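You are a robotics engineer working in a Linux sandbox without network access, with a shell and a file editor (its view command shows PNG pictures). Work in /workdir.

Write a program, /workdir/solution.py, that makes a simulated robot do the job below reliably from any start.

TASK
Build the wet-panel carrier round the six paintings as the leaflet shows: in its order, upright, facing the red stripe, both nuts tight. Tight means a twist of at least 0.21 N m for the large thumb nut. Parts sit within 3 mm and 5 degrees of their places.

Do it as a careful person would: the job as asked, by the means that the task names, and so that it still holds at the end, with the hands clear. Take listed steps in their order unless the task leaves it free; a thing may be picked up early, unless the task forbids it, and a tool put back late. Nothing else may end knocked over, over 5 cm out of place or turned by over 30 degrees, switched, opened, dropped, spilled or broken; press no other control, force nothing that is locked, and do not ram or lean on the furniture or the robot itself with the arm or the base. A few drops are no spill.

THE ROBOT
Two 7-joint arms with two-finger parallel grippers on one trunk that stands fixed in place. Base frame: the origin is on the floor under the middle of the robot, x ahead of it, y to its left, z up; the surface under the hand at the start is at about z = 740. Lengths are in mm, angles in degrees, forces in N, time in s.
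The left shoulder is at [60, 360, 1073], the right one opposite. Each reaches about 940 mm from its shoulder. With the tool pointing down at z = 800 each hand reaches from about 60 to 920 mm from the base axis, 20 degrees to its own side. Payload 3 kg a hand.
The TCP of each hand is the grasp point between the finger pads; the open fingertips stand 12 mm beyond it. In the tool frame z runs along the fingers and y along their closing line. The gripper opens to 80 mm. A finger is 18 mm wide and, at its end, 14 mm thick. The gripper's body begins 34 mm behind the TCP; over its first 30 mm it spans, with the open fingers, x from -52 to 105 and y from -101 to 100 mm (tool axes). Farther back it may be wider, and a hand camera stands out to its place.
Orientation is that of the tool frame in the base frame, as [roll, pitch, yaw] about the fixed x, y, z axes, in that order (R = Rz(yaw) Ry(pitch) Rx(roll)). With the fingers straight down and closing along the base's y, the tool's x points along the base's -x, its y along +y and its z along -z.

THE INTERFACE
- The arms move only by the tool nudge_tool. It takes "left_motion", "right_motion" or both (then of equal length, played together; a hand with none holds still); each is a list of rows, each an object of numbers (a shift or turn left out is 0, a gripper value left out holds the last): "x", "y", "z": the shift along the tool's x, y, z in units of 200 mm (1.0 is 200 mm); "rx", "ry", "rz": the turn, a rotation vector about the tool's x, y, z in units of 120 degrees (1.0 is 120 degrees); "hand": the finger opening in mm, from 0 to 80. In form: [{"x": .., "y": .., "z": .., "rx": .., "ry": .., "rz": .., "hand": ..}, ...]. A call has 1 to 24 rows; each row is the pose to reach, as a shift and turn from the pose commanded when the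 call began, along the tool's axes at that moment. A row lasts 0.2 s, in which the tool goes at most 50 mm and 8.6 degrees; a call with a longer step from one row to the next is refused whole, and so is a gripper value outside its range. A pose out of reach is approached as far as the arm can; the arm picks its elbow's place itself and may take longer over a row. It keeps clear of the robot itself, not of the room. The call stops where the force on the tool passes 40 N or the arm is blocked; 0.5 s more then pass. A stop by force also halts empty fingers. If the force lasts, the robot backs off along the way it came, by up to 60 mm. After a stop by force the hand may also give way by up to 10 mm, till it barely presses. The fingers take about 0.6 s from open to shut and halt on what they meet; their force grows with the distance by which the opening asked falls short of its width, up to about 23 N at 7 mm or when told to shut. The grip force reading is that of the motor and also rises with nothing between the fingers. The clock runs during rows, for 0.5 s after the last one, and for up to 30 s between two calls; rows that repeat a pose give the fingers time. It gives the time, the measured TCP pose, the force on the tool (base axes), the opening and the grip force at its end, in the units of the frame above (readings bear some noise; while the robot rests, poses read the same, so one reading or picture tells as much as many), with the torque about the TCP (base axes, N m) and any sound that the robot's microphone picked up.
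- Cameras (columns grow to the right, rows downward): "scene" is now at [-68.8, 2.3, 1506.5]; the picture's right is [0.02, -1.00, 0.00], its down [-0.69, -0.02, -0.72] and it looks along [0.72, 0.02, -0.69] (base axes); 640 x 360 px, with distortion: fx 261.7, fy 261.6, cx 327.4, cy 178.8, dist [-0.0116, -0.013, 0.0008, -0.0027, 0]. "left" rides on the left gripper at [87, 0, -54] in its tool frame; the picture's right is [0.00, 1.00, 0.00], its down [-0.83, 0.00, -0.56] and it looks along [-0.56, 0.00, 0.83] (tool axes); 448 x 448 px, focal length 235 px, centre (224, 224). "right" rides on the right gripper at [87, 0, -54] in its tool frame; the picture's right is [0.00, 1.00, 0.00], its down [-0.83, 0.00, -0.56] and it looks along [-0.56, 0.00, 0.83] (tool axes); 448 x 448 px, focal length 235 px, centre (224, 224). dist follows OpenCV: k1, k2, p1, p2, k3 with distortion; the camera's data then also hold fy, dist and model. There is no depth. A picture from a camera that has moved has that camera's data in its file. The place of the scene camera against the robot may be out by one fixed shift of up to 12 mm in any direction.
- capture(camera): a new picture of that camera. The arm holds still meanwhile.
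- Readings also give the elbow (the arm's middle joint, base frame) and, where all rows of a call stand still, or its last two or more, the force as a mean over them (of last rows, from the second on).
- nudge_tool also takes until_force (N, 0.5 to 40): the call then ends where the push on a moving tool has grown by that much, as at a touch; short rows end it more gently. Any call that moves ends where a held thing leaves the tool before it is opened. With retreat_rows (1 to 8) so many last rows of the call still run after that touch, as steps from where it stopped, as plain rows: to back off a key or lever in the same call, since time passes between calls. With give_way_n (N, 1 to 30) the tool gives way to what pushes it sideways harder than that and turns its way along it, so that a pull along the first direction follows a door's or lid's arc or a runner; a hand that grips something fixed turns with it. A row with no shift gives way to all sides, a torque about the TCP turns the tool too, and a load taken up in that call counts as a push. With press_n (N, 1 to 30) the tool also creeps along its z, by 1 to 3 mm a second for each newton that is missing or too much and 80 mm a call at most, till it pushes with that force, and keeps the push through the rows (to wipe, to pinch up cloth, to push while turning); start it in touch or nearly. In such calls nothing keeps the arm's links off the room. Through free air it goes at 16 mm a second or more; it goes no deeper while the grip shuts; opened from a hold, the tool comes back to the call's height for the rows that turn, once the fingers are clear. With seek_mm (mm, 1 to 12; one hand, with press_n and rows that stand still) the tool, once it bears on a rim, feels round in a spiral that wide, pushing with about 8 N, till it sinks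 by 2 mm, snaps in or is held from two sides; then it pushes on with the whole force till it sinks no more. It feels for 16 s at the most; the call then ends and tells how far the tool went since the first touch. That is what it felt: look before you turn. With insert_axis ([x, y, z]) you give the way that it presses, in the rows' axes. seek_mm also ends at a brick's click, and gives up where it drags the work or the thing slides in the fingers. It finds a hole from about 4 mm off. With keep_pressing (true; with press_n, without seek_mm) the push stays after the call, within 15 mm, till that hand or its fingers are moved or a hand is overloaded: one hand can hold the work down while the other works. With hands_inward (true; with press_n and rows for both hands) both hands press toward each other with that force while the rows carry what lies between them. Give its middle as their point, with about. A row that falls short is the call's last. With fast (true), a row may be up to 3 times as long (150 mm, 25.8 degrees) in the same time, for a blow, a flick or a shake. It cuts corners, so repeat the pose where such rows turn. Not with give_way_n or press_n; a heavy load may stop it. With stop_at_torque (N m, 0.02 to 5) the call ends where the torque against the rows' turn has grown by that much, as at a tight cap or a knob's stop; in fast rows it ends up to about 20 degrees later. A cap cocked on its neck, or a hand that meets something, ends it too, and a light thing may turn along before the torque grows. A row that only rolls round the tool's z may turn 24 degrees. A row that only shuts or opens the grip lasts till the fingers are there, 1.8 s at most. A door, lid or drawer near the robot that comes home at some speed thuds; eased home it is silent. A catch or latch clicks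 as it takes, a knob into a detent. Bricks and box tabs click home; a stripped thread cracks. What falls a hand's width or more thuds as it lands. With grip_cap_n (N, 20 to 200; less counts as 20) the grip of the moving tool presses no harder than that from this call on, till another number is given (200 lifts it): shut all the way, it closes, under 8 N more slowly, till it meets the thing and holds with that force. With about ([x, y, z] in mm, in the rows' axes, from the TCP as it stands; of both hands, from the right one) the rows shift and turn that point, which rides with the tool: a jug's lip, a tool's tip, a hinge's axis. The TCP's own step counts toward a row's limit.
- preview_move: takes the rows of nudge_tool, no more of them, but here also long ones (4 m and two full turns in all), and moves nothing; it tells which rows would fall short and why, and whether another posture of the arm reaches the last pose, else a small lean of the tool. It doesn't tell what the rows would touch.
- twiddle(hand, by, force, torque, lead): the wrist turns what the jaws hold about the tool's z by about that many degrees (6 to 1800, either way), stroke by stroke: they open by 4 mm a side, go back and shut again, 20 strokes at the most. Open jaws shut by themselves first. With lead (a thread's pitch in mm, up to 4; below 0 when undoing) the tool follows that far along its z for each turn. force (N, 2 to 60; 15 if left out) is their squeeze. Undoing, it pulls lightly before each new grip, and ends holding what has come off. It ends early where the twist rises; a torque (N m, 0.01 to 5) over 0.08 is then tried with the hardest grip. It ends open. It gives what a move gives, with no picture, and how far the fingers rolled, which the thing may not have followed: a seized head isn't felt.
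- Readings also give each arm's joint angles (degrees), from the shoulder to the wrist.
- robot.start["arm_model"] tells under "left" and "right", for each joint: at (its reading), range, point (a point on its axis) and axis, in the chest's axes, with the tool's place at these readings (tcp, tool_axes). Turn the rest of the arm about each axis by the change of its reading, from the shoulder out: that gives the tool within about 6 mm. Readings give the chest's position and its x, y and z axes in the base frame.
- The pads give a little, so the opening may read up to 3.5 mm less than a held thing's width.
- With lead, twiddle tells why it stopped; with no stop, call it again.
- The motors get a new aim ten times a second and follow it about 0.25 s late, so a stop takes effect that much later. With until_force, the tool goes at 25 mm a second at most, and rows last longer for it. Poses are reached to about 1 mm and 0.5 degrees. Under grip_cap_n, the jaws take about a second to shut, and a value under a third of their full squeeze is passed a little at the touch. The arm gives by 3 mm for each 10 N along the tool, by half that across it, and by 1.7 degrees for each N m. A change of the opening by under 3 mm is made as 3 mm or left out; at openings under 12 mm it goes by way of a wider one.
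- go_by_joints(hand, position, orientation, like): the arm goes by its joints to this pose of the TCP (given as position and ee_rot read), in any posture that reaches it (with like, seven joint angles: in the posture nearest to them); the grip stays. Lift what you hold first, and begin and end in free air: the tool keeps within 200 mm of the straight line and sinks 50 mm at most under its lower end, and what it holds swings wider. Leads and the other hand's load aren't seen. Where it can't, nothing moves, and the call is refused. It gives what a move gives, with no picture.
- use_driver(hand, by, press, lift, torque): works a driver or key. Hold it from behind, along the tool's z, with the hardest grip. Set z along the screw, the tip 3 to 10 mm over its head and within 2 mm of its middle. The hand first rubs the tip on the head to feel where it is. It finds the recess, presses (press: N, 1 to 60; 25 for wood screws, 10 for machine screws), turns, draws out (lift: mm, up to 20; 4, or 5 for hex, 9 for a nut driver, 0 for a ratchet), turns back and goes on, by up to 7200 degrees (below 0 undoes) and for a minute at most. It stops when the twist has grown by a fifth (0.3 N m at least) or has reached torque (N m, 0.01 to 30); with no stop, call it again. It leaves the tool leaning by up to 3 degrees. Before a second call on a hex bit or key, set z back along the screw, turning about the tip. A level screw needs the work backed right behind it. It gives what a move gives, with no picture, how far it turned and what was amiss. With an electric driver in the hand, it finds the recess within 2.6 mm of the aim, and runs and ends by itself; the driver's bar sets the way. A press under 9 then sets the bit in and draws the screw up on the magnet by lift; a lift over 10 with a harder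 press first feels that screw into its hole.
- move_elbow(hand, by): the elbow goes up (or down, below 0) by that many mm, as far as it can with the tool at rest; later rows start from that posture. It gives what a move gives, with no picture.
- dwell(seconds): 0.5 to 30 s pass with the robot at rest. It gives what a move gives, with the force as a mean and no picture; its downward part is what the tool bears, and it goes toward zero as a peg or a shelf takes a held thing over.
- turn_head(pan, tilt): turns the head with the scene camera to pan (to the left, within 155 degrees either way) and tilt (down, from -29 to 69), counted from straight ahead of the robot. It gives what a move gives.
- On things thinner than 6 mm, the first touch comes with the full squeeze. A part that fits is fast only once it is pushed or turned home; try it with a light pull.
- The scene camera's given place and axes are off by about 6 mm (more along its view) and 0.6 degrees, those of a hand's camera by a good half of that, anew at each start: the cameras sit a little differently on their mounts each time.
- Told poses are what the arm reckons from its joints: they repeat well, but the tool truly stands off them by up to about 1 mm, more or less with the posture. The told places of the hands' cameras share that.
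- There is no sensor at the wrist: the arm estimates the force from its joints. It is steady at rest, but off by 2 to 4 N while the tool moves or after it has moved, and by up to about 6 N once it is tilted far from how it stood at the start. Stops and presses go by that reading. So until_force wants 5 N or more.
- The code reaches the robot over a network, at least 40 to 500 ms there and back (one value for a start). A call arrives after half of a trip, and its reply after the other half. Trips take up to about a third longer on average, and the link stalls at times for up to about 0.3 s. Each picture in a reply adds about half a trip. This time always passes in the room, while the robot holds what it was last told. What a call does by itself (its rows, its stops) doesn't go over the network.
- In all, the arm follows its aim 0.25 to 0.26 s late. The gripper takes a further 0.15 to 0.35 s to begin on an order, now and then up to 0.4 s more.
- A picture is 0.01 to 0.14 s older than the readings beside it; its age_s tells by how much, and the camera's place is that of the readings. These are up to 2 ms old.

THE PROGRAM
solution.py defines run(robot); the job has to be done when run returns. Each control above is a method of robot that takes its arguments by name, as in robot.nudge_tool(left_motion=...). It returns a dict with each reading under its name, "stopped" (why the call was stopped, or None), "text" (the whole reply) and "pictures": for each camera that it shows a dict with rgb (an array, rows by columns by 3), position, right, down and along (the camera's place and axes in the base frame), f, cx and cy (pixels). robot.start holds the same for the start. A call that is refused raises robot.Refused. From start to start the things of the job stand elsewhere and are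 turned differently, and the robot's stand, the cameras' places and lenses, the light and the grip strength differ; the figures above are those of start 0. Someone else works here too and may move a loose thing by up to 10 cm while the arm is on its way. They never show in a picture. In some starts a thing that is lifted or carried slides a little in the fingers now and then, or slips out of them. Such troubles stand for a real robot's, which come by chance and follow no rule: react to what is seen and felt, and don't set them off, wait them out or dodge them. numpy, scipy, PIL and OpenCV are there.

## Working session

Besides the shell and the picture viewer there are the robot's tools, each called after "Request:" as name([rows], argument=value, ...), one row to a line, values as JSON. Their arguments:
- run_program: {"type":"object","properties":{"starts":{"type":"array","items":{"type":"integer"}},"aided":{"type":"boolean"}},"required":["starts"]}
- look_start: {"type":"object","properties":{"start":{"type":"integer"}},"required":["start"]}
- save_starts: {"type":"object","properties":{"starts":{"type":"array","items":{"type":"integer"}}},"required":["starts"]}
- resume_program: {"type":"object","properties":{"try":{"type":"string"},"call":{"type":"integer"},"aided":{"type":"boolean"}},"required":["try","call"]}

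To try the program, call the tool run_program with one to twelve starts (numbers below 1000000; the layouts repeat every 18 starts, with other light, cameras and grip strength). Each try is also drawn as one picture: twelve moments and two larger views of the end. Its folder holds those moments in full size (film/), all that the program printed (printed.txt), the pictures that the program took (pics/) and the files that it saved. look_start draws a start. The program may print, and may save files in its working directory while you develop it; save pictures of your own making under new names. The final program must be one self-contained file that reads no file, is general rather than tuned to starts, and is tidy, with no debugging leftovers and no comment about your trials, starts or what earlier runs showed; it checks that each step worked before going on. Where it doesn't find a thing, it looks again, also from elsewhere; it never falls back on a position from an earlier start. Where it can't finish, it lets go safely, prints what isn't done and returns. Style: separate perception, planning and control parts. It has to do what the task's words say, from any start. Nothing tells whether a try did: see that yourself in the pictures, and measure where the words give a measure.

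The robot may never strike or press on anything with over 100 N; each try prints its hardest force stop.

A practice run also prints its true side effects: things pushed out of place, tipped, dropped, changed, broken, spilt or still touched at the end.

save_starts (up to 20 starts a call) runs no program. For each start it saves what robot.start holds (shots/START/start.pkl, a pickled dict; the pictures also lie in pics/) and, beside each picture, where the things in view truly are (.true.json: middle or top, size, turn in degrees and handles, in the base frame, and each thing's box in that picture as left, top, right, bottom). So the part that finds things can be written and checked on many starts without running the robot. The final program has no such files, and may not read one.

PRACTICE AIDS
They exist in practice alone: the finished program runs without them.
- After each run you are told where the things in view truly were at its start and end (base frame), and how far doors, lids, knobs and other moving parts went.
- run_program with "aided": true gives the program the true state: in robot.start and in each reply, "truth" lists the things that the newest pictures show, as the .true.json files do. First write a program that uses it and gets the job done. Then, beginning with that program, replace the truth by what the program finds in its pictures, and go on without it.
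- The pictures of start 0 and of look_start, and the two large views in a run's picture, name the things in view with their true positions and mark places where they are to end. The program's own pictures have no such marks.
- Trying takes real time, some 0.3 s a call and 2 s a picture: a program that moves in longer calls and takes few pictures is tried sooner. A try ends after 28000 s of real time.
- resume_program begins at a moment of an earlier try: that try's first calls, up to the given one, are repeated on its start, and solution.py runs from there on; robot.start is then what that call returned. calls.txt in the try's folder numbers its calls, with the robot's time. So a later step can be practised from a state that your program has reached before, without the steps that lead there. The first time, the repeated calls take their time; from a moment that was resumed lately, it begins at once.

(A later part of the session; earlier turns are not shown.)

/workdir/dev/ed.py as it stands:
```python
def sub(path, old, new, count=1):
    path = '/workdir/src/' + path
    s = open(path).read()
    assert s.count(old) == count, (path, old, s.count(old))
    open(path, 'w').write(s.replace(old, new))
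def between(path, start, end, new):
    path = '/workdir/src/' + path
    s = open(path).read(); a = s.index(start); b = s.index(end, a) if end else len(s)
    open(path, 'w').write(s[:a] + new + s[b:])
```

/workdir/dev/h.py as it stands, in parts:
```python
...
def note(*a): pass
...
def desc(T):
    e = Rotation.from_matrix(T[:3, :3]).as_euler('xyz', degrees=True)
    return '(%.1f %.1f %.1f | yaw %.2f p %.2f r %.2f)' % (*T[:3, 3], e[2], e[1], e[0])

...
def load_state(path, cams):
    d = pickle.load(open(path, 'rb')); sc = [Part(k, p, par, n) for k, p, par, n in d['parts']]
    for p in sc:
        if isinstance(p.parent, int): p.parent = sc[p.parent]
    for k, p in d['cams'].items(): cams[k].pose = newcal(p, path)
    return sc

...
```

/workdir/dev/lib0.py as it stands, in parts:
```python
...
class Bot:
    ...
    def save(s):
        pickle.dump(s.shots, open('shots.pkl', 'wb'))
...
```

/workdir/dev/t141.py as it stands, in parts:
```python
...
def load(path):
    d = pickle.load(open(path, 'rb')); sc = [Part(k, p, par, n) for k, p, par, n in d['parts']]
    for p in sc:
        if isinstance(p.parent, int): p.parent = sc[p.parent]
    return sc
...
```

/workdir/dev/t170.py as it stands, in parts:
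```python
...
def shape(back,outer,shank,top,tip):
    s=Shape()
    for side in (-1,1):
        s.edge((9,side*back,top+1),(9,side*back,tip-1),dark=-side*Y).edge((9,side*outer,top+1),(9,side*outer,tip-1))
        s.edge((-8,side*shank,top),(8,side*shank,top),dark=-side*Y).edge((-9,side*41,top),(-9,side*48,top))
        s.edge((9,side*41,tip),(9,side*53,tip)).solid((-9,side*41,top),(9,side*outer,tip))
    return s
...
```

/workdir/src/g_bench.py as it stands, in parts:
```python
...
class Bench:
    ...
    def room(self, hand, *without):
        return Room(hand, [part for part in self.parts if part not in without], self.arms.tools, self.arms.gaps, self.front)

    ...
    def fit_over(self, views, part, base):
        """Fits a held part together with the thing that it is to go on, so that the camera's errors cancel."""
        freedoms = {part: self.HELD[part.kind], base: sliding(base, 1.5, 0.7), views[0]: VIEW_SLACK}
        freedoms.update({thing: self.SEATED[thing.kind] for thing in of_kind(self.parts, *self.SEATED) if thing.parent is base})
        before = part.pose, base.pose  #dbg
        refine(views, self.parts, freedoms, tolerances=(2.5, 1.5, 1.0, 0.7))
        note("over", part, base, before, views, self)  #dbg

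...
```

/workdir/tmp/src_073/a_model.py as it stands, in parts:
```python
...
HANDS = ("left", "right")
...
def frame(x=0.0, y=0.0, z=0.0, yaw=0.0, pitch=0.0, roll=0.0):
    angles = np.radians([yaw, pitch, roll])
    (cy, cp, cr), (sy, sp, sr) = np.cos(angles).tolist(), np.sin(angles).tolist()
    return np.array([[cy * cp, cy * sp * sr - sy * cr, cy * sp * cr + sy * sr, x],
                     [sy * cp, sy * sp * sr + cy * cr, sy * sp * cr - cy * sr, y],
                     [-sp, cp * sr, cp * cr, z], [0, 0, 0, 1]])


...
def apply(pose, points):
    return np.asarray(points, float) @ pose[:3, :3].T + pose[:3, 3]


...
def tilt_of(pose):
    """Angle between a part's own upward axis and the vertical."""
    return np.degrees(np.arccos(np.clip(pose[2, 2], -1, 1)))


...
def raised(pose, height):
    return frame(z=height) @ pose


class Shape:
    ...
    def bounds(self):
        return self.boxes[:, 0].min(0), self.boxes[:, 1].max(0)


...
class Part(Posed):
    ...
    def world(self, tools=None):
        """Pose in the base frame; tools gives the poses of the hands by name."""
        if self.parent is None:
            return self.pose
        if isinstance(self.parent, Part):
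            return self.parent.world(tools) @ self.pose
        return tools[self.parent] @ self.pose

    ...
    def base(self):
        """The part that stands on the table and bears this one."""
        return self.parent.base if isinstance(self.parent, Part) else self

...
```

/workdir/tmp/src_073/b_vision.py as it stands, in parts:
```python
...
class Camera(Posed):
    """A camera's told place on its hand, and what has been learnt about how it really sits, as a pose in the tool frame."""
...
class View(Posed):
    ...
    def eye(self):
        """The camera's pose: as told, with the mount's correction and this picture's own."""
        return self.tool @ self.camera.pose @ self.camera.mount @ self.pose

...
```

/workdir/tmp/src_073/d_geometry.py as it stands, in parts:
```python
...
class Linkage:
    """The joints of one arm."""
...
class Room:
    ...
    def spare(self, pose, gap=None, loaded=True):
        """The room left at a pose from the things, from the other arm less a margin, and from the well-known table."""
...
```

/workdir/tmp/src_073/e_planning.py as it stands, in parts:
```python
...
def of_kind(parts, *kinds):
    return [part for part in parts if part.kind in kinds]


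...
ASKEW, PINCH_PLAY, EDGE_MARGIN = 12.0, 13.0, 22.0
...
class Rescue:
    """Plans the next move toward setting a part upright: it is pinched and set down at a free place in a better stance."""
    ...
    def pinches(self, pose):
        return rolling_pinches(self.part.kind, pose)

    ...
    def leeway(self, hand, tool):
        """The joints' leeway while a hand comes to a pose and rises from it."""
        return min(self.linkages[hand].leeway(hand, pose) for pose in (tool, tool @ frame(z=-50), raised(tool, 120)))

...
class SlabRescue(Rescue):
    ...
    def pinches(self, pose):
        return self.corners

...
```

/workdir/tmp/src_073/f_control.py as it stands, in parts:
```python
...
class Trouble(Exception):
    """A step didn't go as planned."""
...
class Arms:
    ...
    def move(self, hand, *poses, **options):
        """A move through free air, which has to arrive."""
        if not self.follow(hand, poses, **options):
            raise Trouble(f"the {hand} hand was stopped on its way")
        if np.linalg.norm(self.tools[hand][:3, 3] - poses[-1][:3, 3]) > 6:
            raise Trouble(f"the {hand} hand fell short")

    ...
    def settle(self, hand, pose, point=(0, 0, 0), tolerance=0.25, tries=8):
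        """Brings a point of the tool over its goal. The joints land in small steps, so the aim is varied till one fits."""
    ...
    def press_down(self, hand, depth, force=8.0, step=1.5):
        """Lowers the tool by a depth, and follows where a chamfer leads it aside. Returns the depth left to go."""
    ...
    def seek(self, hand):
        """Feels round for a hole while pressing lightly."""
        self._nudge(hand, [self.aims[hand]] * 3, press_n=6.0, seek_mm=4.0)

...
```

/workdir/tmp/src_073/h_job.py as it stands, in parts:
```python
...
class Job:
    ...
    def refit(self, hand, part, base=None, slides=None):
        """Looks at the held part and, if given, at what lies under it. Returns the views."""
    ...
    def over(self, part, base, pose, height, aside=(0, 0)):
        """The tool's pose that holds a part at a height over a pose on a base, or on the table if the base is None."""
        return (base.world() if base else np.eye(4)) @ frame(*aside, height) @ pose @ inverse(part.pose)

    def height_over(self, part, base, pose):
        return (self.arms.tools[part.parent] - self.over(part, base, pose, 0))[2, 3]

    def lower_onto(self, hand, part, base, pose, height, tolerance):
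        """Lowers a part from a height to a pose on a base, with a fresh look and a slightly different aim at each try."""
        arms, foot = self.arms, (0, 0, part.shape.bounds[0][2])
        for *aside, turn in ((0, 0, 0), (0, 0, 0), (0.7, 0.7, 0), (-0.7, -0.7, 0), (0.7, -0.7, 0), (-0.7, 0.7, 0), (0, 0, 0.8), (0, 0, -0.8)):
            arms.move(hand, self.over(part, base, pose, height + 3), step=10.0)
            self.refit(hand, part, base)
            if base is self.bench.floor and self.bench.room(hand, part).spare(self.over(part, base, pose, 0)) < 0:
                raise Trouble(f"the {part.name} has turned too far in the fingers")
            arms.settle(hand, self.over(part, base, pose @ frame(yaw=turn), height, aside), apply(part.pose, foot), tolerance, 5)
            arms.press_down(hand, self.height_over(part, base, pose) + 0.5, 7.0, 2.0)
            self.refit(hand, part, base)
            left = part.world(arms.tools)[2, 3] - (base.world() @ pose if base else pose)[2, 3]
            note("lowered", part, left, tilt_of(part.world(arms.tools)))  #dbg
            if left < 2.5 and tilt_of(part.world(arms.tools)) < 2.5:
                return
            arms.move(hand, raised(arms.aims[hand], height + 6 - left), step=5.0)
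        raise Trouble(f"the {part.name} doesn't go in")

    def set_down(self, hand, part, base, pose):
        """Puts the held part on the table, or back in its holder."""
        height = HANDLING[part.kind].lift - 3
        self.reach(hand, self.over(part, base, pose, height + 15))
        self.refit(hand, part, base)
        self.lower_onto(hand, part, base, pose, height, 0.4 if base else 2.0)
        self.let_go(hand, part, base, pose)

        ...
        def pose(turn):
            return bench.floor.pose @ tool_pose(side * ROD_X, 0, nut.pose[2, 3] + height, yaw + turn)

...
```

```bash
cd /workdir; for r in runs/07[123]_start*; do grep -E '^N lowered' $r/log.txt | awk -v r=${r#runs/} '{ if ($4>=2.5) s=s" "$3":"$4"/"$5 } END { if (s!="") print r, substr(s,1,260) }'; done
```

```text
071_start222  wall:6.9/0.6
071_start223  wall:4.4/0.1
071_start225  wall:5.3/0.7
071_start226  wall:6.8/1.0 wall:6.0/0.7 wall:6.3/0.7
071_start229  wall:7.2/0.5
072_start227  wall:7.0/0.5 wall:9.1/0.2 wall:6.0/0.2
072_start232  wall:8.2/0.3 wall:8.8/0.3 wall:8.8/0.3 wall:8.1/0.7 wall:8.3/0.6 wall:8.9/0.2 wall:8.7/0.2 wall:8.8/0.3 wall:9.4/0.5 wall:8.5/0.4 wall:8.9/0.2 wall:8.6/0.5
072_start237  wall:8.0/0.2 wall:7.2/0.2 wall:7.9/0.1 wall:6.7/0.4 wall:6.9/0.2 wall:7.1/0.2 wall:7.1/0.1 wall:6.8/0.5 wall:7.7/0.3 wall:8.3/0.1 wall:6.9/0.3 wall:6.8/0.3 wall:7.3/0.3 wall:7.3/0.2 wall:8.3/0.3 wall:6.6/0.2 wall:6.7/0.3
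072_start239  wall:9.2/0.9 wall:8.5/0.5
073_start227  wall:9.0/0.2 wall:9.1/0.3 wall:9.3/0.1 wall:8.7/0.1 wall:8.5/0.1 wall:8.7/0.2 wall:9.0/0.2 wall:8.5/0.3 wall:8.8/0.2 wall:9.1/0.1 wall:8.8/0.4 wall:8.6/0.2 wall:8.6/0.2 wall:9.3/0.3 wall:8.5/0.3 wall:8.4/0.1 wall:8.8/0.3 wall:9.1/0.1 wall:9.9/0.1 wall:9.5/0.6
073_start237  wall:7.7/0.3 wall:7.4/0.3 wall:8.2/0.2 wall:6.9/0.2 wall:6.4/0.4 wall:7.5/0.1 wall:8.1/0.5 wall:7.8/0.2 wall:7.3/0.2
073_start239  wall:7.1/0.3
```

```bash
cd /workdir/dev; python - <<'E'
from ed import *
between('h_job.py','    def lower_onto(','    def set_down(','''    def lower_onto(self, hand, part, base, pose, height, tolerance):
        """Lowers a part from a height to a pose on a base, feeling round if need be. Each try has a fresh look and its own turn."""
        arms, foot = self.arms, (0, 0, part.shape.bounds[0][2])
        for turn in (0, 0, 0.8, -0.8, 0, 1.5, -1.5):
            arms.move(hand, self.over(part, base, pose, height + 3), step=10.0)
            self.refit(hand, part, base)
            if base is self.bench.floor and self.bench.room(hand, part).spare(self.over(part, base, pose, 0)) < 0:
                raise Trouble(f"the {part.name} has turned too far in the fingers")
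            arms.settle(hand, self.over(part, base, pose @ frame(yaw=turn), height), apply(part.pose, foot), tolerance, 5)
            arms.press_down(hand, self.height_over(part, base, pose) + 0.5, 7.0, 2.0)
            caught = base is not None and self.height_over(part, base, pose) > 2.5
            note("caught", part, self.height_over(part, base, pose))  #dbg
            if caught:
                arms.seek(hand)
            self.refit(hand, part, base)
            *aside, left = (part.world(arms.tools) - (base.world() @ pose if base else pose))[:3, 3]
            note("lowered", part, left, tilt_of(part.world(arms.tools)), np.array(aside))  #dbg
            if left < 2.5 and tilt_of(part.world(arms.tools)) < 2.5:
                if caught:
                    base.pose = frame(*aside) @ base.pose
                return
            arms.move(hand, raised(arms.aims[hand], height + 6 - left), step=5.0)
        raise Trouble(f"the {part.name} doesn't go in")

''')
sub('g_bench.py','''        freedoms.update({thing: self.SEATED[thing.kind] for thing in of_kind(self.parts, *self.SEATED) if thing.parent is base})
''','''        freedoms.update({thing: self.SEATED[thing.kind] for thing in of_kind(self.parts, *self.SEATED)
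                         if thing.parent is base and thing.kind != part.kind})
''')
E
cat ed.py; grep -n "def lower_onto" -B2 -A3 ../src/h_job.py; grep -n "def set_down" -B3 -A2 ../src/h_job.py; cd ..; dev/n.sh 73 249 | tail -32 | cut -c1-220; echo; dev/n.sh 73 247 | tail -22 | cut -c1-220
```

```text
def sub(path, old, new, count=1):
    path = '/workdir/src/' + path
    s = open(path).read()
    assert s.count(old) == count, (path, old, s.count(old))
    open(path, 'w').write(s.replace(old, new))
def between(path, start, end, new):
    path = '/workdir/src/' + path
    s = open(path).read(); a = s.index(start); b = s.index(end, a) if end else len(s)
    open(path, 'w').write(s[:a] + new + s[b:])
134-        return (self.arms.tools[part.parent] - self.over(part, base, pose, 0))[2, 3]
135-
136:    def lower_onto(self, hand, part, base, pose, height, tolerance):
137-        """Lowers a part from a height to a pose on a base, feeling round if need be. Each try has a fresh look and its own turn."""
138-        arms, foot = self.arms, (0, 0, part.shape.bounds[0][2])
139-        for turn in (0, 0, 0.8, -0.8, 0, 1.5, -1.5):
157-            arms.move(hand, raised(arms.aims[hand], height + 6 - left), step=5.0)
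158-        raise Trouble(f"the {part.name} doesn't go in")
159-
160:    def set_down(self, hand, part, base, pose):
161-        """Puts the held part on the table, or back in its holder."""
162-        height = HANDLING[part.kind].lift - 3
lowered bar -0.6 0.2
seat bar [(0.86, [0.5, 0.0]), (0.76, [0.6, 0.0]), (0.36, [38.1, -0.1])]
confirm bar 0.6 T d[-0.1 0.2 0.] yaw 0.2 tilt 0
== choice handle left 0.3 (0, 0) call 491
sight handle base [-0.4 -0.2 -0.1] own [0.84 86.6] T d[-0.7 -0.4 1.3] yaw 0.3 tilt 0
along handle 0.3
hold handle k 0 [0.9 0.9] [1.1 1.2 0.4] T d[-0.1 -0. 2.7] yaw 0.5 tilt 0
!!!! trouble the left hand was stopped on its way ['assemble', 'seat_on_rods', 'reach', 'travel', 'move']
fallen handle True views 12 None [432. 528. 750.] tilt 98 [(111, 0.88), (95, 0.8)] [] T d[-0.9 -1.5 -1.] yaw 0.4 tilt 99
survey [] ['floor', (0.78)] ['rack', (0.88)] ['rack', (0.86)] ['handle', (0.36)] ['stand', (0.9)] ['stand', (0.92)] ['nut', (0.86)] ['nut', (0.87)] handle 0.53 ['located', (0.54), (121.53)]
 [('floor', 621, 162, 37), ('rack', 654, 458, -88), ('rack', 639, -97, -90), ('handle', 455, 539, -64), ('stand', 672, -219, 97), ('stand', 709, 620, -85), ('nut', 496, -242, 0), ('nut', 476, -88, 0), ('leaflet', 945, 30
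fallen handle True views 4 None [432. 528. 750.] tilt 99 [(220, 0.86), (220, 0.86)] [] T d[-1.4 -0.6 -1.3] yaw 0.5 tilt 99
== rescue call 576 NoneType None
!!!! trouble the handle lies where it can't be had ['recover']
fallen handle True views 12 None [432. 528. 750.] tilt 98 [(113, 0.89), (113, 0.89)] [] T d[-1. -1.3 -1.4] yaw 0.4 tilt 99
survey [] ['floor', (0.78)] ['rack', (0.88)] ['rack', (0.86)] ['stand', (0.89)] ['stand', (0.92)] ['nut', (0.88)] ['nut', (0.88)]
 [('floor', 621, 162, 37), ('rack', 654, 458, -88), ('rack', 639, -97, -90), ('handle', 455, 539, -64), ('stand', 672, -219, 97), ('stand', 708, 620, -85), ('nut', 496, -242, 0), ('nut', 476, -88, 0), ('leaflet', 945, 30
fallen handle True views 4 None [432. 528. 750.] tilt 99 [(221, 0.86), (220, 0.86)] [] T d[-1.4 -0.7 -1.] yaw 0.5 tilt 99
== rescue call 646 NoneType None
!!!! trouble the handle lies where it can't be had ['recover']
fallen handle True views 4 None [432. 527. 750.] tilt 98 [(211, 0.85), (210, 0.84)] [] T d[-1.4 -0.4 -1.4] yaw 0.5 tilt 99
== rescue call 664 NoneType None
!!!! trouble the handle lies where it can't be had ['recover']
fallen handle True views 12 None [432. 528. 751.] tilt 99 [(113, 0.89), (113, 0.89)] [] T d[-0.9 -1.3 -1.7] yaw 0.4 tilt 99
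survey [] ['floor', (0.78)] ['rack', (0.88)] ['rack', (0.85)] ['stand', (0.89)] ['stand', (0.91)] ['nut', (0.86)] ['nut', (0.86)]
 [('floor', 621, 162, 37), ('rack', 654, 458, -88), ('rack', 639, -97, -90), ('handle', 455, 539, -64), ('stand', 672, -219, 97), ('stand', 708, 620, -85), ('nut', 496, -243, 0), ('nut', 476, -88, 0), ('leaflet', 945, 30
fallen handle True views 4 None [432. 528. 750.] tilt 99 [(223, 0.87), (222, 0.87)] [] T d[-1.4 -0.6 -1.2] yaw 0.5 tilt 99
== rescue call 734 NoneType None
!!!! trouble the handle lies where it can't be had ['recover']
fallen handle True views 4 None [432. 528. 750.] tilt 99 [(225, 0.87), (224, 0.87)] [] T d[-1.3 -0.7 -1.3] yaw 0.5 tilt 99
== rescue call 752 NoneType None
!!!! trouble the handle lies where it can't be had ['recover']

over wall [0. -0.1 0.3 0.1 -0.4 0.2] 0.62 base [-0.2 -0. 0.] T d[0.7 -1.1 0.9] yaw -0.4 tilt 0
lowered wall -0.4 0.3
seat wall [(0.7, [-0.3, -0.1]), (0.6, [0.8, 0.2]), (0.31, [24.3, -1.0])]
confirm wall -0.0 T d[0.1 -1.3 -0.5] yaw -0.6 tilt 0
== choice wall left 2.3 (90, 2) call 112
sight wall base [0.8 -0.8 -0.1] own [-0. 0. 0. 0. 0. -0.] [0.71 59.71] T d[0.3 0.4 -0.5] yaw -0.4 tilt 0
hold wall k 0 [0.68 0.68] [0. 0.3 -0.6] T d[-0.4 0.9 0.5] yaw -0.6 tilt 0
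!!!! trouble the left hand was stopped on its way ['assemble', 'seat_wall', 'reach', 'travel', 'move']
fallen wall True views 12 None [655. -47. 814.] tilt 0 [(293, 0.75), (176, 0.71)] [] T d[0.1 0.2 -1.3] yaw 0.0 tilt 0
survey ['floor'] ['floor', (0.43)] ['rack', (0.8)] ['rack', (0.66)] ['handle', (0.81)] ['bar', (0.81)] ['stand', (0.88)] ['stand', (0.76)] ['nut', (0.72)] ['nut', (0.73)] floor 0.3 ['located', (0.44), (1226.55)]
 [('floor', 694, 56, 102), ('rack', 639, 304, -68), ('rack', 592, -185, -100), ('handle', 422, 290, -60), ('bar', 431, -268, 88), ('stand', 569, 472, -82), ('wall', 655, -47, 109), ('stand', 575, -395, 73), ('nut', 447, 
fallen wall True views 24 None [655. -47. 815.] tilt 0 [(304, 0.75), (304, 0.75)] [] T d[-0. 0.2 -1.5] yaw 0.1 tilt 0
survey ['floor'] ['floor', (0.42)] ['rack', (0.8)] ['rack', (0.67)] ['handle', (0.81)] ['bar', (0.81)] ['stand', (0.86)] ['stand', (0.77)] ['nut', (0.73)] ['nut', (0.74)] floor 0.3 ['located', (0.42), (2023.2)]
 [('floor', 694, 56, 102), ('rack', 639, 304, -68), ('rack', 592, -185, -100), ('handle', 422, 290, -60), ('bar', 431, -268, 89), ('stand', 569, 472, -82), ('wall', 655, -47, 109), ('stand', 575, -396, 73), ('nut', 447, 
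!!!! trouble can't make out the floor ['survey']
fallen wall True views 12 None [655. -47. 814.] tilt 0 [(298, 0.76), (298, 0.76)] [] T d[0. 0.2 -1.3] yaw -0.1 tilt 0
survey ['floor'] ['floor', (0.43)] ['rack', (0.8)] ['rack', (0.66)] ['handle', (0.82)] ['bar', (0.81)] ['stand', (0.87)] ['stand', (0.77)] ['nut', (0.74)] ['nut', (0.77)] floor 0.3 ['located', (0.44), (1225.41)]
 [('floor', 694, 56, 102), ('rack', 639, 304, -68), ('rack', 592, -185, -100), ('handle', 422, 290, -60), ('bar', 431, -268, 88), ('stand', 568, 471, -82), ('wall', 655, -47, 109), ('stand', 575, -396, 73), ('nut', 447, 
fallen wall True views 24 None [655. -47. 814.] tilt 0 [(296, 0.75), (296, 0.75)] [] T d[-0.1 0. -1.5] yaw -0.1 tilt 0
survey ['floor'] ['floor', (0.42)] ['rack', (0.81)] ['rack', (0.67)] ['handle', (0.81)] ['bar', (0.82)] ['stand', (0.87)] ['stand', (0.79)] ['nut', (0.74)] ['nut', (0.77)] floor 0.3 ['located', (0.42), (2025.24)]
 [('floor', 694, 56, 102), ('rack', 639, 304, -68), ('rack', 592, -185, -100), ('handle', 422, 290, -60), ('bar', 431, -268, 88), ('stand', 569, 471, -82), ('wall', 655, -47, 109), ('stand', 575, -396, 73), ('nut', 447, 
!!!! trouble can't make out the floor ['survey']
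```

```bash
cd /workdir; ls runs/073_start247/film | tail -5; python - <<'E'
from PIL import Image
import glob
ims=[Image.open(sorted(glob.glob(f'/workdir/runs/073_start{s}/film/*'))[-1]).convert('RGB') for s in (247,249)]
print([i.size for i in ims])
W=sum(i.size[0] for i in ims); M=Image.new('RGB',(W,ims[0].size[1])); x=0
for i in ims: M.paste(i,(x,0)); x+=i.size[0]
M.save('/workdir/tmp/m1.png')
E
grep -n "^class Rescue" -A135 src/e_planning.py
```

```text
07_256s.png
08_319s.png
09_420s.png
10_576s.png
11_689s.png
[(640, 400), (640, 400)]
459:class Rescue:
460-    """Plans the next move toward setting a part upright: it is pinched and set down at a free place in a better stance."""
461-
462-    def __init__(self, parts, part, area, front, linkages, failed=()):
463-        """failed holds the poses of the tool at which pinches have come to nothing."""
464-        self.parts, self.part, self.area, self.front, self.linkages, self.failed = parts, part, area, front, linkages, failed
465-        self.rooms = [empty_room(hand, [thing for thing in parts if thing is not part], front) for hand in HANDS]
466-        self.width = HANDLING[part.kind].width
467-
468-    def pinches(self, pose):
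469-        return rolling_pinches(self.part.kind, pose)
470-
471-    def plan(self):
472-        """A carry; None if there is none."""
473-        xs = np.arange(self.area[0][0] + 60, self.area[1][0] - 60, 20)
474-        best = sorted(self.fitting(self.part.pose, 2.0), key=lambda answer: answer[0])[:4]
475-        return next(filter(None, (self.carry(room, pinch.pose, self.width, pinch.stance, xs) for _, room, pinch in best)), None)
476-
477-    def leeway(self, hand, tool):
478-        """The joints' leeway while a hand comes to a pose and rises from it."""
479-        return min(self.linkages[hand].leeway(hand, pose) for pose in (tool, tool @ frame(z=-50), raised(tool, 120)))
480-
481-    def fitting(self, pose, wanted):
482-        """The pinches that fit the part at a pose with the wanted room, each with its cost and the room of its hand."""
483-        for room, pinch in itertools.product(self.rooms, self.pinches(pose)):
484-            tools = [pose @ pinch.pose @ frame(z=-back) for back in (0, 25, 50)]
485-            if all(room.spare(tool, self.width + PINCH_PLAY) > wanted for tool in tools):
486-                leeway = self.leeway(room.hand, tools[0])
487-                if leeway > wanted:
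488-                    spare = room.spare(tools[0], self.width + PINCH_PLAY)
489-                    again = sum(np.abs(to_twist(inverse(tool) @ tools[0])).max() < 20 for tool in self.failed)
490-                    yield pinch.cost + max(15 - leeway, 0) / 5 + max(12 - spare, 0) / 4 + 5 * again, room, pinch
491-
492-    def next_cost(self, pose):
493-        """The cost of going on from a pose of the part."""
494-        if (abs(pose[2, 2]) if self.part.kind == "guard" else pose[2, 2]) < 0.9:
495-            return 0.0 if any(pinch.helps for _, _, pinch in self.fitting(pose, 8.0)) else np.inf
496-        twin = Part(self.part.kind, on_table(self.part, upright(pose)), name=self.part.name)
497-        return step_cost([twin if part is self.part else part for part in self.parts], twin) / 2
498-
499-    def carry(self, room, grip, width, stance, xs):
500-        """A carry with a grip to the best free place near by, in a stance and at one of the xs; None if there is none."""
501-        (low, high), start, best = self.area, middle_of(self.part), (np.inf, None)
502-        grid = itertools.product(xs, np.arange(low[1] + 75, high[1] - 75, 30))
503-        for way_cost, x, y in sorted((np.hypot(x - start[0], y - start[1]) / 250, x, y) for x, y in grid):
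504-            for yaw in range(0, 360, 20) if way_cost < best[0] else ():
505-                pose = on_table(self.part, frame(x, y, 0, yaw) @ stance)
506-                gap, tool = Solids([(pose, self.part.shape.hull)]).gap_to(room.things), raised(pose @ grip, 3)
507-                cost = way_cost + max(50 - gap, 0) / 20 if gap > 15 else np.inf
508-                if cost < best[0]:
509-                    cost += strain(room, [tool, tool @ frame(z=-50), raised(tool, 80)], width + PINCH_PLAY, 15.0)
510-                if cost < best[0] and self.leeway(room.hand, tool) > 2:
511-                    best = min(best, (cost + self.next_cost(pose), Carry(room.hand, grip, width, pose)), key=lambda answer: answer[0])
512-        return best[1]
513-
514-
515-class SlabRescue(Rescue):
516-    """If no finger gets under a slab, it first has to overhang the table's edge.
517-
518-    A guard is carried there by its edges, and the wider slabs are slid there.
519-    """
520-
521-    def __init__(self, parts, part, *more):
522-        super().__init__(parts, part, *more)
523-        self.corners, self.slab = corner_pinches(part.kind), part.pose @ SLABS[part.kind][0]
524-        self.footing = frame(*self.slab[:2, 3], TABLE, yaw_of(self.slab))
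525-        self.flat = inverse(self.footing) @ on_table(part, levelled(part, SLABS[part.kind][0][:3, 1]))
526-        self.gap = 8.0 if part.kind == "guard" else 40.0
527-
528-    def pinches(self, pose):
529-        return self.corners
530-
531-    def plan(self):
532-        """A carry, a push, or a chore that clears the way for one; None if nothing helps."""
533-        plan = super().plan()
534-        if plan is None and self.front and abs(self.slab[2, 1]) > 0.9:
535-            plan = self.carrying() or self.pushing() or self.chore()
536-        return plan
537-
538-    def edge_grips(self, pose):
539-        """The rooms and grips of the hands that can take a lying guard at a pose by its two long edges."""
540-        slab = pose @ SLABS["guard"][0]
541-        if self.part.kind == "guard" and abs(slab[2, 2]) < 0.12 and abs(slab[2, 0]) < 0.2:
542-            for along, turn, room in itertools.product((0, 25, -25, 45, -45), (0, 180), self.rooms):
543-                tool = tool_pose(*apply(slab, (along, 0, 0)) + 10.3 * Z, yaw_of(slab) + turn)
544-                if strain(room, [raised(tool, 4), raised(tool, 50)], GUARD_HEIGHT + PINCH_PLAY) < 4:
545-                    yield room, inverse(pose) @ tool
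546-
547-    def carrying(self):
548-        xs, best = [self.front + EDGE_MARGIN], itertools.islice(self.edge_grips(self.part.pose), 4)
549-        return next(filter(None, (self.carry(room, grip, GUARD_HEIGHT, self.flat, xs) for room, grip in best)), None)
550-
551-    def presses(self):
552-        """The hands' rooms, and tool poses over the slab's footing at which the fingertips press on it; the best first."""
553-        _, width, half, height = SLABS[self.part.kind]
554-        places = ((0, 0), (0.4, 0), (-0.4, 0), (0, 0.5), (0, -0.5), (0.7, 0), (-0.7, 0))
555-        points = apply(inverse(self.footing) @ self.slab, [(x * width, half * np.sign(self.slab[2, 1]), z * height) for x, z in places])
556-        return [(room, tool_pose(*point + (1 + abs(lean) / 6) * Z, turn, lean) @ frame(z=-12))
557-                for lean in (0, -20, 20) for point in points for turn in range(0, 360, 45) for room in self.rooms]
558-
559-    def can_press(self, room, tool):
560-        return tool[0, 3] > self.front + 10 and reach_left(room.hand, tool) > 8 and room.spare(tool, self.gap) > 4
561-
562-    def swept(self, footing):
563-        """The box that has to be free for the slab to lie on a footing."""
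564-        corners = apply(self.flat, box_corners(np.array(self.part.shape.bounds)))
565-        return footing, np.array([[corners.min(0), corners.max(0) + 30 * Z]])
566-
567-    def way_out(self):
568-        """The footings over which the slab can be slid to where it can be taken, drawing away from what it lies on; or None."""
569-        presses, last_x = self.presses(), min(self.front + EDGE_MARGIN, self.footing[0, 3])
570-        heap, seen, order = [(0.0, 0, 0.0, [self.footing], -np.inf)], set(), itertools.count(1)
571-        while heap and len(seen) < 5000:
572-            _, _, cost, footings, before = heapq.heappop(heap)
573-            footing, (x, y) = footings[-1], footings[-1][:2, 3]
574-            cell = round(x / 12), round(y / 12), round(yaw_of(footing) / 12)
575-            if cell in seen or len(footings) > 1 and not (x < self.area[1][0] and self.area[0][1] < y < self.area[1][1]):
576-                continue
577-            gaps = Solids([self.swept(footing)]).gaps_to(self.rooms[0].things)
578-            if (gaps < np.minimum(before - 0.3, 3)).any():
579-                continue
580-            seen.add(cell)
581-            index = next((index for index, (room, tool) in enumerate(presses) if self.can_press(room, footing @ tool)), None)
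582-            if index is None:
583-                continue
584-            presses.insert(0, presses.pop(index))
585-            if len(footings) > 1 and (gaps.min() > 25 and any(self.edge_grips(footing @ self.flat))
586-                                      or x <= last_x and any(self.fitting(footing @ self.flat, 8.0))):
587-                return footings
588-            steps = [frame(x=15), frame(x=-15), frame(y=15), frame(y=-15), frame(yaw=12), frame(yaw=-12)]
589-            for price, after in zip((1, 1, 1, 1, 1.6, 1.6, 1), [footing @ step for step in steps] + [frame(x=-15) @ footing]):
590-                after[0, 3] = max(after[0, 3], last_x)
591-                total = cost + price * (1 + np.clip(25 - gaps.min(), 0, 25) / 40)
592-                heapq.heappush(heap, (total + (after[0, 3] - last_x) / 8, next(order), total, footings + [after], gaps))
593-        return None
594-
```

View /workdir/tmp/m1.png

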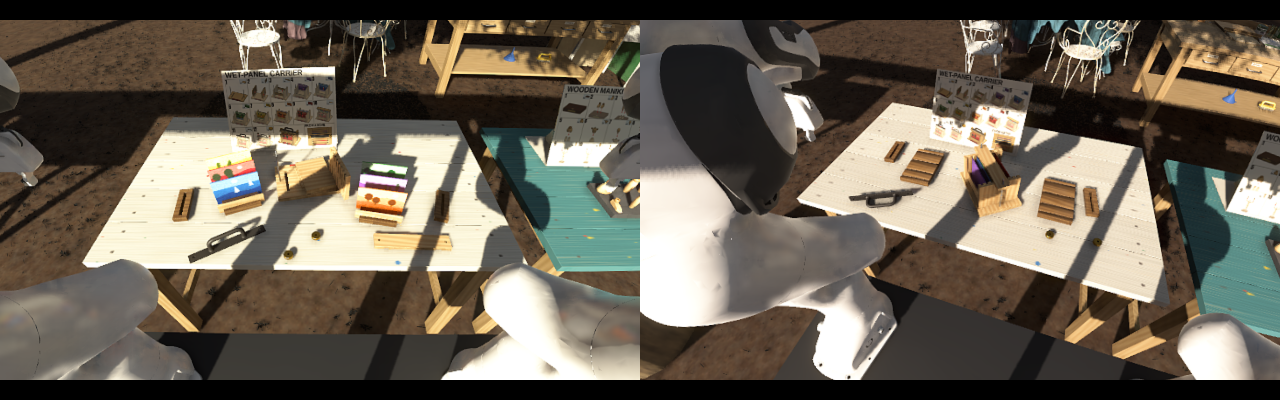

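```bash
cd /workdir/dev; grep -n "^def rolling_pinches" -A42 ../src/e_planning.py; cat > t135.py <<'E'
from h import *
run='/workdir/runs/073_start249'
cams={n:Camera(n) for n in HANDS}
sc=load_state(run+'/c576.pkl',cams); area=pickle.load(open(run+'/area.pkl','rb')); front=pickle.load(open(run+'/front.pkl','rb'))
st=pickle.load(open('/workdir/shots/0/start.pkl','rb'))
chest=np.eye(4); chest[:3,:3],chest[:3,3]=np.transpose(st['chest axes']),st['chest position']
L={h:Linkage(st['arm_model'][h],chest) for h in HANDS}
p=of_kind(sc,'handle')[0]; print(desc(p.pose),area,front)
R=Rescue(sc,p,area,front,L)
for room in R.rooms[:1]:
  for pin in R.pinches(p.pose):
    tools=[p.pose@pin.pose@frame(z=-b) for b in (0,25,50)]
    print(room.hand,desc(tools[0]),np.round(tools[0][:3,2],2),'cost',round(pin.cost,1),pin.helps,[round(room.spare(t,R.width+PINCH_PLAY),1) for t in tools],round(R.leeway(room.hand,tools[0]),1))
E
OMP_NUM_THREADS=1 python t135.py | head -50; python - <<'E'
import pickle
S=pickle.load(open('/workdir/runs/073_start247/shots.pkl','rb'))
seen={}
for s in S[-24:]:
    for t in s[2].get('truth') or []:
        if 'wall' in t['name'] or 'floor' in t['name']: seen[(t['name'],tuple(t['centre']))]=(t['yaw'],t['tilt'])
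print(seen)
E
```

```text
427:def rolling_pinches(kind, pose):
428-    """Pinches that roll a small part toward upright about the closing line, as far as the hand can, or carry it as it lies."""
429-    heading, tilt, pinches = np.degrees(np.arctan2(pose[1, 2], pose[0, 2])), tilt_of(pose), []
430-    rolls = ROLLS if tilt > 60 else ((0, tilt / 2, -tilt / 2), (0, -tilt / 2, tilt / 2))
431-    for point, turn in itertools.product(ROLL_POINTS[kind], range(0, 360, 30 if tilt > 160 else 180)):
432-        for (cost, before, after), (depth_cost, x, z) in itertools.product(rolls, PAD_PLACES):
433-            grip = inverse(pose) @ tool_pose(*apply(pose, point), heading + turn, before) @ frame(-x, 0, -z)
434-            stance = tool_pose(0, 0, 0, 0, after) @ inverse(grip)
435-            stance = on_table(Part(kind, stance), stance)
436-            helps = tilt_of(stance) < max(tilt - 50, 1)
437-            hand = Solids([(stance @ grip, np.concatenate([finger_boxes(HANDLING[kind].width), PALM_BOXES]))])
438-            if (helps or before == after) and hand.lowest() > TABLE - 1.5:
439-                pinches.append(Pinch(cost + depth_cost, helps, stance, grip))
440-    return pinches
441-
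442-
443-def empty_places(parts, part):
444-    return next(places for left, places in open_steps(parts) if part in left)
445-
446-
447-def step_cost(parts, part):
448-    """The cost of taking a part from where it is to one of the empty places of its step."""
449-    return min(choose(parts, part, seats, floor_of(parts).pose).cost for seats in empty_places(parts, part))
450-
451-
452-def astray(parts, part):
453-    """Whether a part lies about, or is a slab that stands where it can't be taken in the usual way."""
454-    if part.parent is None and part.kind in SLABS:
455-        return tilt_of(part.pose) > 3 or step_cost(parts, part) == np.inf
456-    return part in loose(parts) and tilt_of(part.pose) > ASKEW
457-
458-
459-class Rescue:
460-    """Plans the next move toward setting a part upright: it is pinched and set down at a free place in a better stance."""
461-
462-    def __init__(self, parts, part, area, front, linkages, failed=()):
463-        """failed holds the poses of the tool at which pinches have come to nothing."""
464-        self.parts, self.part, self.area, self.front, self.linkages, self.failed = parts, part, area, front, linkages, failed
465-        self.rooms = [empty_room(hand, [thing for thing in parts if thing is not part], front) for hand in HANDS]
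466-        self.width = HANDLING[part.kind].width
467-
468-    def pinches(self, pose):
469-        return rolling_pinches(self.part.kind, pose)
(455.3 538.5 754.1 | yaw -64.45 p -0.00 r 98.60) [[ 367.21 -433.16]
 [ 783.45  835.18]] 350.2060779574241
left (413.2 573.8 750.7 | yaw 25.55 p -50.00 r 180.00) [ 0.69  0.33 -0.64] cost 0.8 True [np.float64(-4.1), np.float64(22.0), np.float64(38.1)] -inf
left (409.8 572.2 753.9 | yaw 25.55 p -50.00 r 180.00) [ 0.69  0.33 -0.64] cost 1.1 True [np.float64(-0.9), np.float64(25.2), np.float64(41.3)] -inf
left (407.0 570.8 756.5 | yaw 25.55 p -50.00 r 180.00) [ 0.69  0.33 -0.64] cost 1.4 True [np.float64(11.7), np.float64(27.8), np.float64(43.8)] -inf
left (403.1 569.0 752.9 | yaw 25.55 p -50.00 r 180.00) [ 0.69  0.33 -0.64] cost 2.0 True [np.float64(-1.9), np.float64(24.2), np.float64(40.3)] -inf
left (409.5 572.0 761.3 | yaw 25.55 p -50.00 r 180.00) [ 0.69  0.33 -0.64] cost 2.0 True [np.float64(16.6), np.float64(32.6), np.float64(48.7)] -inf
left (413.2 573.8 755.7 | yaw 25.55 p 0.00 r 180.00) [ 0.  0. -1.] cost 4.3 False [np.float64(13.7), np.float64(38.7), np.float64(50.0)] -3.1
left (413.2 573.8 759.7 | yaw 25.55 p 0.00 r 180.00) [ 0.  0. -1.] cost 4.6 False [np.float64(17.7), np.float64(42.7), np.float64(50.0)] -2.5
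left (408.3 571.4 760.7 | yaw 25.55 p 0.00 r 180.00) [ 0.  0. -1.] cost 5.2 False [np.float64(18.7), np.float64(43.7), np.float64(50.0)] -2.9
left (418.2 576.2 760.7 | yaw 25.55 p 0.00 r 180.00) [ 0.  0. -1.] cost 5.2 False [np.float64(18.7), np.float64(43.7), np.float64(50.0)] -1.8
left (413.2 573.8 750.7 | yaw -154.45 p 30.00 r -180.00) [ 0.45  0.22 -0.87] cost 0 True [np.float64(-4.3), np.float64(27.3), np.float64(49.0)] -inf
left (411.0 572.7 755.0 | yaw -154.45 p 30.00 r -180.00) [ 0.45  0.22 -0.87] cost 0.3 True [np.float64(0.1), np.float64(31.7), np.float64(50.0)] -inf
left (409.2 571.9 758.5 | yaw -154.45 p 30.00 r -180.00) [ 0.45  0.22 -0.87] cost 0.6 True [np.float64(13.5), np.float64(35.1), np.float64(50.0)] -inf
left (413.0 573.7 762.1 | yaw -154.45 p 30.00 r -180.00) [ 0.45  0.22 -0.87] cost 1.2 True [np.float64(17.1), np.float64(38.7), np.float64(50.0)] -inf
left (404.4 569.6 756.6 | yaw -154.45 p 30.00 r -180.00) [ 0.45  0.22 -0.87] cost 1.2 True [np.float64(11.6), np.float64(33.2), np.float64(50.0)] -inf
left (413.2 573.8 750.7 | yaw -154.45 p 30.00 r -180.00) [ 0.45  0.22 -0.87] cost 0.4 True [np.float64(-4.3), np.float64(27.3), np.float64(49.0)] -inf
left (411.0 572.7 755.0 | yaw -154.45 p 30.00 r -180.00) [ 0.45  0.22 -0.87] cost 0.7 True [np.float64(0.1), np.float64(31.7), np.float64(50.0)] -inf
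left (409.2 571.9 758.5 | yaw -154.45 p 30.00 r -180.00) [ 0.45  0.22 -0.87] cost 1.0 True [np.float64(13.5), np.float64(35.1), np.float64(50.0)] -inf
left (413.0 573.7 762.1 | yaw -154.45 p 30.00 r -180.00) [ 0.45  0.22 -0.87] cost 1.6 True [np.float64(17.1), np.float64(38.7), np.float64(50.0)] -inf
left (404.4 569.6 756.6 | yaw -154.45 p 30.00 r -180.00) [ 0.45  0.22 -0.87] cost 1.6 True [np.float64(11.6), np.float64(33.2), np.float64(50.0)] -inf
left (413.2 573.8 755.7 | yaw -154.45 p 0.00 r 180.00) [ 0.  0. -1.] cost 4.3 False [np.float64(13.7), np.float64(38.7), np.float64(50.0)] -3.1
left (413.2 573.8 759.7 | yaw -154.45 p 0.00 r 180.00) [ 0.  0. -1.] cost 4.6 False [np.float64(17.7), np.float64(42.7), np.float64(50.0)] -2.5
left (418.2 576.2 760.7 | yaw -154.45 p 0.00 r 180.00) [ 0.  0. -1.] cost 5.2 False [np.float64(18.7), np.float64(43.7), np.float64(50.0)] -1.8
left (408.3 571.4 760.7 | yaw -154.45 p 0.00 r 180.00) [ 0.  0. -1.] cost 5.2 False [np.float64(18.7), np.float64(43.7), np.float64(50.0)] -2.9
left (456.3 483.6 750.7 | yaw 25.55 p -50.00 r 180.00) [ 0.69  0.33 -0.64] cost 0.8 True [np.float64(-4.1), np.float64(22.0), np.float64(38.1)] -inf
left (452.9 481.9 753.9 | yaw 25.55 p -50.00 r 180.00) [ 0.69  0.33 -0.64] cost 1.1 True [np.float64(-0.9), np.float64(25.2), np.float64(41.3)] -inf
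left (450.1 480.6 756.5 | yaw 25.55 p -50.00 r 180.00) [ 0.69  0.33 -0.64] cost 1.4 True [np.float64(11.7), np.float64(27.8), np.float64(43.8)] -inf
left (446.2 478.8 752.9 | yaw 25.55 p -50.00 r 180.00) [ 0.69  0.33 -0.64] cost 2.0 True [np.float64(-1.9), np.float64(24.2), np.float64(40.3)] -inf
left (452.6 481.8 761.3 | yaw 25.55 p -50.00 r 180.00) [ 0.69  0.33 -0.64] cost 2.0 True [np.float64(16.6), np.float64(32.6), np.float64(48.7)] -inf
left (456.3 483.6 755.7 | yaw 25.55 p 0.00 r 180.00) [ 0.  0. -1.] cost 4.3 False [np.float64(13.7), np.float64(38.7), np.float64(50.0)] -2.8
left (456.3 483.6 759.7 | yaw 25.55 p 0.00 r 180.00) [ 0.  0. -1.] cost 4.6 False [np.float64(17.7), np.float64(42.7), np.float64(50.0)] -2.3
left (451.4 481.2 760.7 | yaw 25.55 p 0.00 r 180.00) [ 0.  0. -1.] cost 5.2 False [np.float64(18.7), np.float64(43.7), np.float64(50.0)] -2.7
left (461.3 486.0 760.7 | yaw 25.55 p 0.00 r 180.00) [ 0.  0. -1.] cost 5.2 False [np.float64(18.7), np.float64(43.7), np.float64(50.0)] -1.5
left (456.3 483.6 750.7 | yaw -154.45 p 30.00 r -180.00) [ 0.45  0.22 -0.87] cost 0 True [np.float64(-4.3), np.float64(27.3), np.float64(49.0)] -inf
left (454.1 482.5 755.0 | yaw -154.45 p 30.00 r -180.00) [ 0.45  0.22 -0.87] cost 0.3 True [np.float64(0.2), np.float64(31.7), np.float64(50.0)] -inf
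left (452.3 481.7 758.5 | yaw -154.45 p 30.00 r -180.00) [ 0.45  0.22 -0.87] cost 0.6 True [np.float64(13.5), np.float64(35.1), np.float64(50.0)] -inf
left (456.1 483.5 762.1 | yaw -154.45 p 30.00 r -180.00) [ 0.45  0.22 -0.87] cost 1.2 True [np.float64(17.1), np.float64(38.7), np.float64(50.0)] -37.7
left (447.5 479.4 756.6 | yaw -154.45 p 30.00 r -180.00) [ 0.45  0.22 -0.87] cost 1.2 True [np.float64(11.6), np.float64(33.2), np.float64(50.0)] -inf
left (456.3 483.6 750.7 | yaw -154.45 p 30.00 r -180.00) [ 0.45  0.22 -0.87] cost 0.4 True [np.float64(-4.3), np.float64(27.3), np.float64(49.0)] -inf
left (454.1 482.5 755.0 | yaw -154.45 p 30.00 r -180.00) [ 0.45  0.22 -0.87] cost 0.7 True [np.float64(0.2), np.float64(31.7), np.float64(50.0)] -inf
left (452.3 481.7 758.5 | yaw -154.45 p 30.00 r -180.00) [ 0.45  0.22 -0.87] cost 1.0 True [np.float64(13.5), np.float64(35.1), np.float64(50.0)] -inf
left (456.1 483.5 762.1 | yaw -154.45 p 30.00 r -180.00) [ 0.45  0.22 -0.87] cost 1.6 True [np.float64(17.1), np.float64(38.7), np.float64(50.0)] -37.7
left (447.5 479.4 756.6 | yaw -154.45 p 30.00 r -180.00) [ 0.45  0.22 -0.87] cost 1.6 True [np.float64(11.6), np.float64(33.2), np.float64(50.0)] -inf
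left (456.3 483.6 755.7 | yaw -154.45 p 0.00 r 180.00) [ 0.  0. -1.] cost 4.3 False [np.float64(13.7), np.float64(38.7), np.float64(50.0)] -2.8
left (456.3 483.6 759.7 | yaw -154.45 p 0.00 r 180.00) [ 0.  0. -1.] cost 4.6 False [np.float64(17.7), np.float64(42.7), np.float64(50.0)] -2.3
left (461.3 486.0 760.7 | yaw -154.45 p 0.00 r 180.00) [ 0.  0. -1.] cost 5.2 False [np.float64(18.7), np.float64(43.7), np.float64(50.0)] -1.6
left (451.4 481.2 760.7 | yaw -154.45 p 0.00 r 180.00) [ 0.  0. -1.] cost 5.2 False [np.float64(18.7), np.float64(43.7), np.float64(50.0)] -2.7
{('carrier floor', (696.0, 61.0, 816.0)): (102.0, 0), ('grooved end wall', (655.0, -47.0, 813.0)): (109.0, 0), ('grooved end wall', (703.0, 41.0, 763.0)): (58.0, 90)}
```

```bash
cd /workdir; grep -n "^ROLLS\|^ROLL_POINTS\|^PAD_PLACES" -A2 src/e_planning.py; grep -n "choice wall left" -A26 runs/073_start247/log.txt | cut -c1-260 | head -40; python - <<'E'
from PIL import Image
import glob
F=sorted(glob.glob(f'/workdir/runs/073_start247/film/*')); print([f.split('/')[-1] for f in F])
ims=[Image.open(f).convert('RGB').crop((170,60,470,300)).resize((600,480),Image.BICUBIC) for f in F[3:9]]
M=Image.new('RGB',(1800,960))
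for k,i in enumerate(ims): M.paste(i,(600*(k%3),480*(k//3)))
M.save('/workdir/tmp/m1.png')
E
```

```text
406:ROLL_POINTS = {"nut": [(0, 0, 9)], "handle": [(-50, 0, 23), (50, 0, 23)], "bar": []}
407:ROLLS = ((0, 30, -58), (0.4, 30, -50), (0.8, -50, 30), (4, 0, 0))
408:PAD_PLACES = ((0, 0, 0), (0.3, 0, 5), (0.6, 0, 9), (1.2, 5.5, 10), (1.2, -5.5, 10))
409-# The tilt up to which a part is taken in the usual way, how much wider than a part the fingers come to pinch it, and
410-# how far from the table's edge a slab's middle has to stay.
113:N == choice wall left 2.3 (90, 2) call 112
114-=== dump c112 at call 112
115-  #113 nudge r 1  [643.6, 124.3, 954.9] [179.8, -0.1, 11.6] F [0.3, -1.0, 0.3] M [-0.04, 0.14, 0.13] gap 30.1 q [  38   46    3   67   -2   67 -151] t 210.0 
116-  #114 go_by r 0 {'like': array([ -3.,   7.,   1., 106.,  -1.,  67., -97.])} [652.2, -380.6, 1096.0] [179.8, -1.0, -84.0] F [-1.2, -0.2, 1.0] M [0.2, 0.04, 0.15] gap 30.1 q [ -2   7   0 106  -1  67 -97] t 212.2 
117-  #115 go_by r 0 {'like': array([-44., -32.,   0., 146.,   0.,  66., -44.])} [330.5, -620.0, 1099.8] [180.0, 0.0, 179.9] F [-0.4, -1.3, 1.3] M [0.06, 0.01, 0.07] gap 30.1 q [-42 -32  -1 146  -1  66 -43] t 215.3 
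118-  #116 nudge r 1  [329.7, -619.9, 1099.8] [180.0, 0.0, 179.9] F [-0.2, -1.5, 1.6] M [0.11, -0.02, 0.1] gap 30.1 q [-42 -32  -1 146  -1  66 -43] t 217.1 
119-  #117 go_by l 0 {'like': array([-12.,  11.,   0., 125.,  -0.,  44.,  -4.])} [603.5, 478.0, 944.4] [180.0, 0.0, -171.5] F [1.3, -1.3, -2.3] M [0.23, 0.09, -0.03] gap 25.9 q [-12  11   0 125   0  44  -4] t 220.1 
120-  #118 nudge l 1  [604.1, 476.9, 903.7] [180.0, 0.0, -171.5] F [1.7, 0.0, -0.1] M [-0.13, 0.15, -0.02] gap 43.8 q [-12  15   0 126   0  39  -4] t 222.4 
121-  #120 capture left shot 25
122-N sight wall base [ 0.8 -0.8 -0.1] own [-0.  0.  0.  0.  0. -0.] [ 0.71 59.71] T d[ 0.3  0.4 -0.5] yaw -0.4 tilt 0
123-  #121 nudge l 9 {'until_force': 14.0} [603.8, 476.1, 868.6] [180.0, 0.0, -171.5] F [-0.4, -1.8, -1.1] M [0.21, -0.13, 0.13] gap 43.8 q [-12  19   0 126   0  35  -4] t 227.0 
124-  #122 nudge l 7 {'until_force': 9.0} [603.8, 475.7, 844.2] [180.0, 0.0, -171.5] F [0.7, -0.6, -1.7] M [0.13, 0.06, 0.09] gap 43.8 q [-12  22   0 126   0  32  -4] t 229.2 
125-  #123 nudge l 1  [603.6, 475.7, 844.0] [180.0, 0.0, -171.5] F [1.0, -0.6, -1.5] M [0.15, -0.07, 0.11] gap 15.7 q [-12  22   0 126   0  32  -4] t 231.1 
126-  #124 nudge l 5 {'until_force': 14.0} [603.5, 475.9, 861.6] [180.0, 0.1, -171.5] F [0.8, -0.8, -3.8] M [0.09, 0.03, 0.0] gap 16.1 q [-12  20   0 126   0  34  -4] t 233.0 
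127-  #126 capture left shot 26
128-N hold wall k 0 [0.68 0.68] [ 0.   0.3 -0.6] T d[-0.4  0.9  0.5] yaw -0.6 tilt 0
129-  #127 nudge l 5  [603.6, 476.5, 1061.8] [180.0, 0.0, -171.5] F [1.1, -0.5, -3.9] M [0.07, 0.01, -0.04] gap 16.1 q [-12   2   0 118   0  60  -4] t 237.2 
130-  #128 go_by l 0 {'like': array([  32.,   34.,    0.,   71.,   -0.,   75., -136.])} [674.2, -27.4, 1062.0] [-179.9, 0.1, 11.6] F [1.3, -0.7, -4.7] M [0.05, 0.24, -0.06] gap 16.1 q [  32   34    0   70    0   75 -136] t 241.3 
131-  #129 nudge l 4  [674.6, -27.0, 884.7] [-179.8, 0.1, 11.6] F [0.4, -1.2, -0.4] M [0.04, 0.09, -0.06] gap 0.0 q [  31   44    1   82   -1   55 -136] t 243.3 stopped in row 4 (left hand): the held thing left the tool; the commanded pose is now the measured 
132-      heard: thud | stopped in row 4 (left hand): the held thing left the tool; the commanded pose is now the measured one
133-N !!!! trouble the left hand was stopped on its way ['assemble', 'seat_wall', 'reach', 'travel', 'move']
134-  #130 nudge l 1  [674.6, -27.0, 884.8] [-179.8, 0.1, 11.6] F [0.9, -1.6, -1.3] M [0.09, 0.12, -0.08] gap 10.1 q [  31   44    1   82   -1   55 -136] t 244.7 
135-  #131 nudge l 15 {'until_force': 20.0} [674.5, -26.9, 1000.1] [-179.8, 0.1, 11.6] F [0.7, -2.1, -0.7] M [0.24, 0.04, -0.05] gap 10.1 q [  30   36    3   76   -2   68 -135] t 250.2 
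136-  #132 nudge r 1  [329.7, -619.9, 1099.8] [180.0, 0.0, 179.9] F [-0.6, -0.7, 1.4] M [-0.01, 0.21, -0.17] gap 39.9 q [-42 -32  -1 146  -1  66 -43] t 251.6 
137-  #133 go_by l 0 {'like': array([-15., -12.,   0., 129.,  -4.,  78., -13.])} [470.2, 480.0, 1080.5] [179.9, -15.1, 180.0] F [0.5, -1.1, -1.1] M [0.24, 0.18, 0.03] gap 10.1 q [-13 -12  -2 129  -4  78 -13] t 255.6 
138-  #134 nudge l 1  [470.1, 480.2, 1080.1] [179.9, -15.1, 179.9] F [1.0, -0.9, -1.7] M [0.18, 0.25, -0.01] gap 80.1 q [-13 -12  -2 129  -4  78 -13] t 257.4 
139-  #136 capture left shot 27
['00_0s.png', '01_24s.png', '02_48s.png', '03_72s.png', '04_127s.png', '05_161s.png', '06_202s.png', '07_256s.png', '08_319s.png', '09_420s.png', '10_576s.png', '11_689s.png']
```

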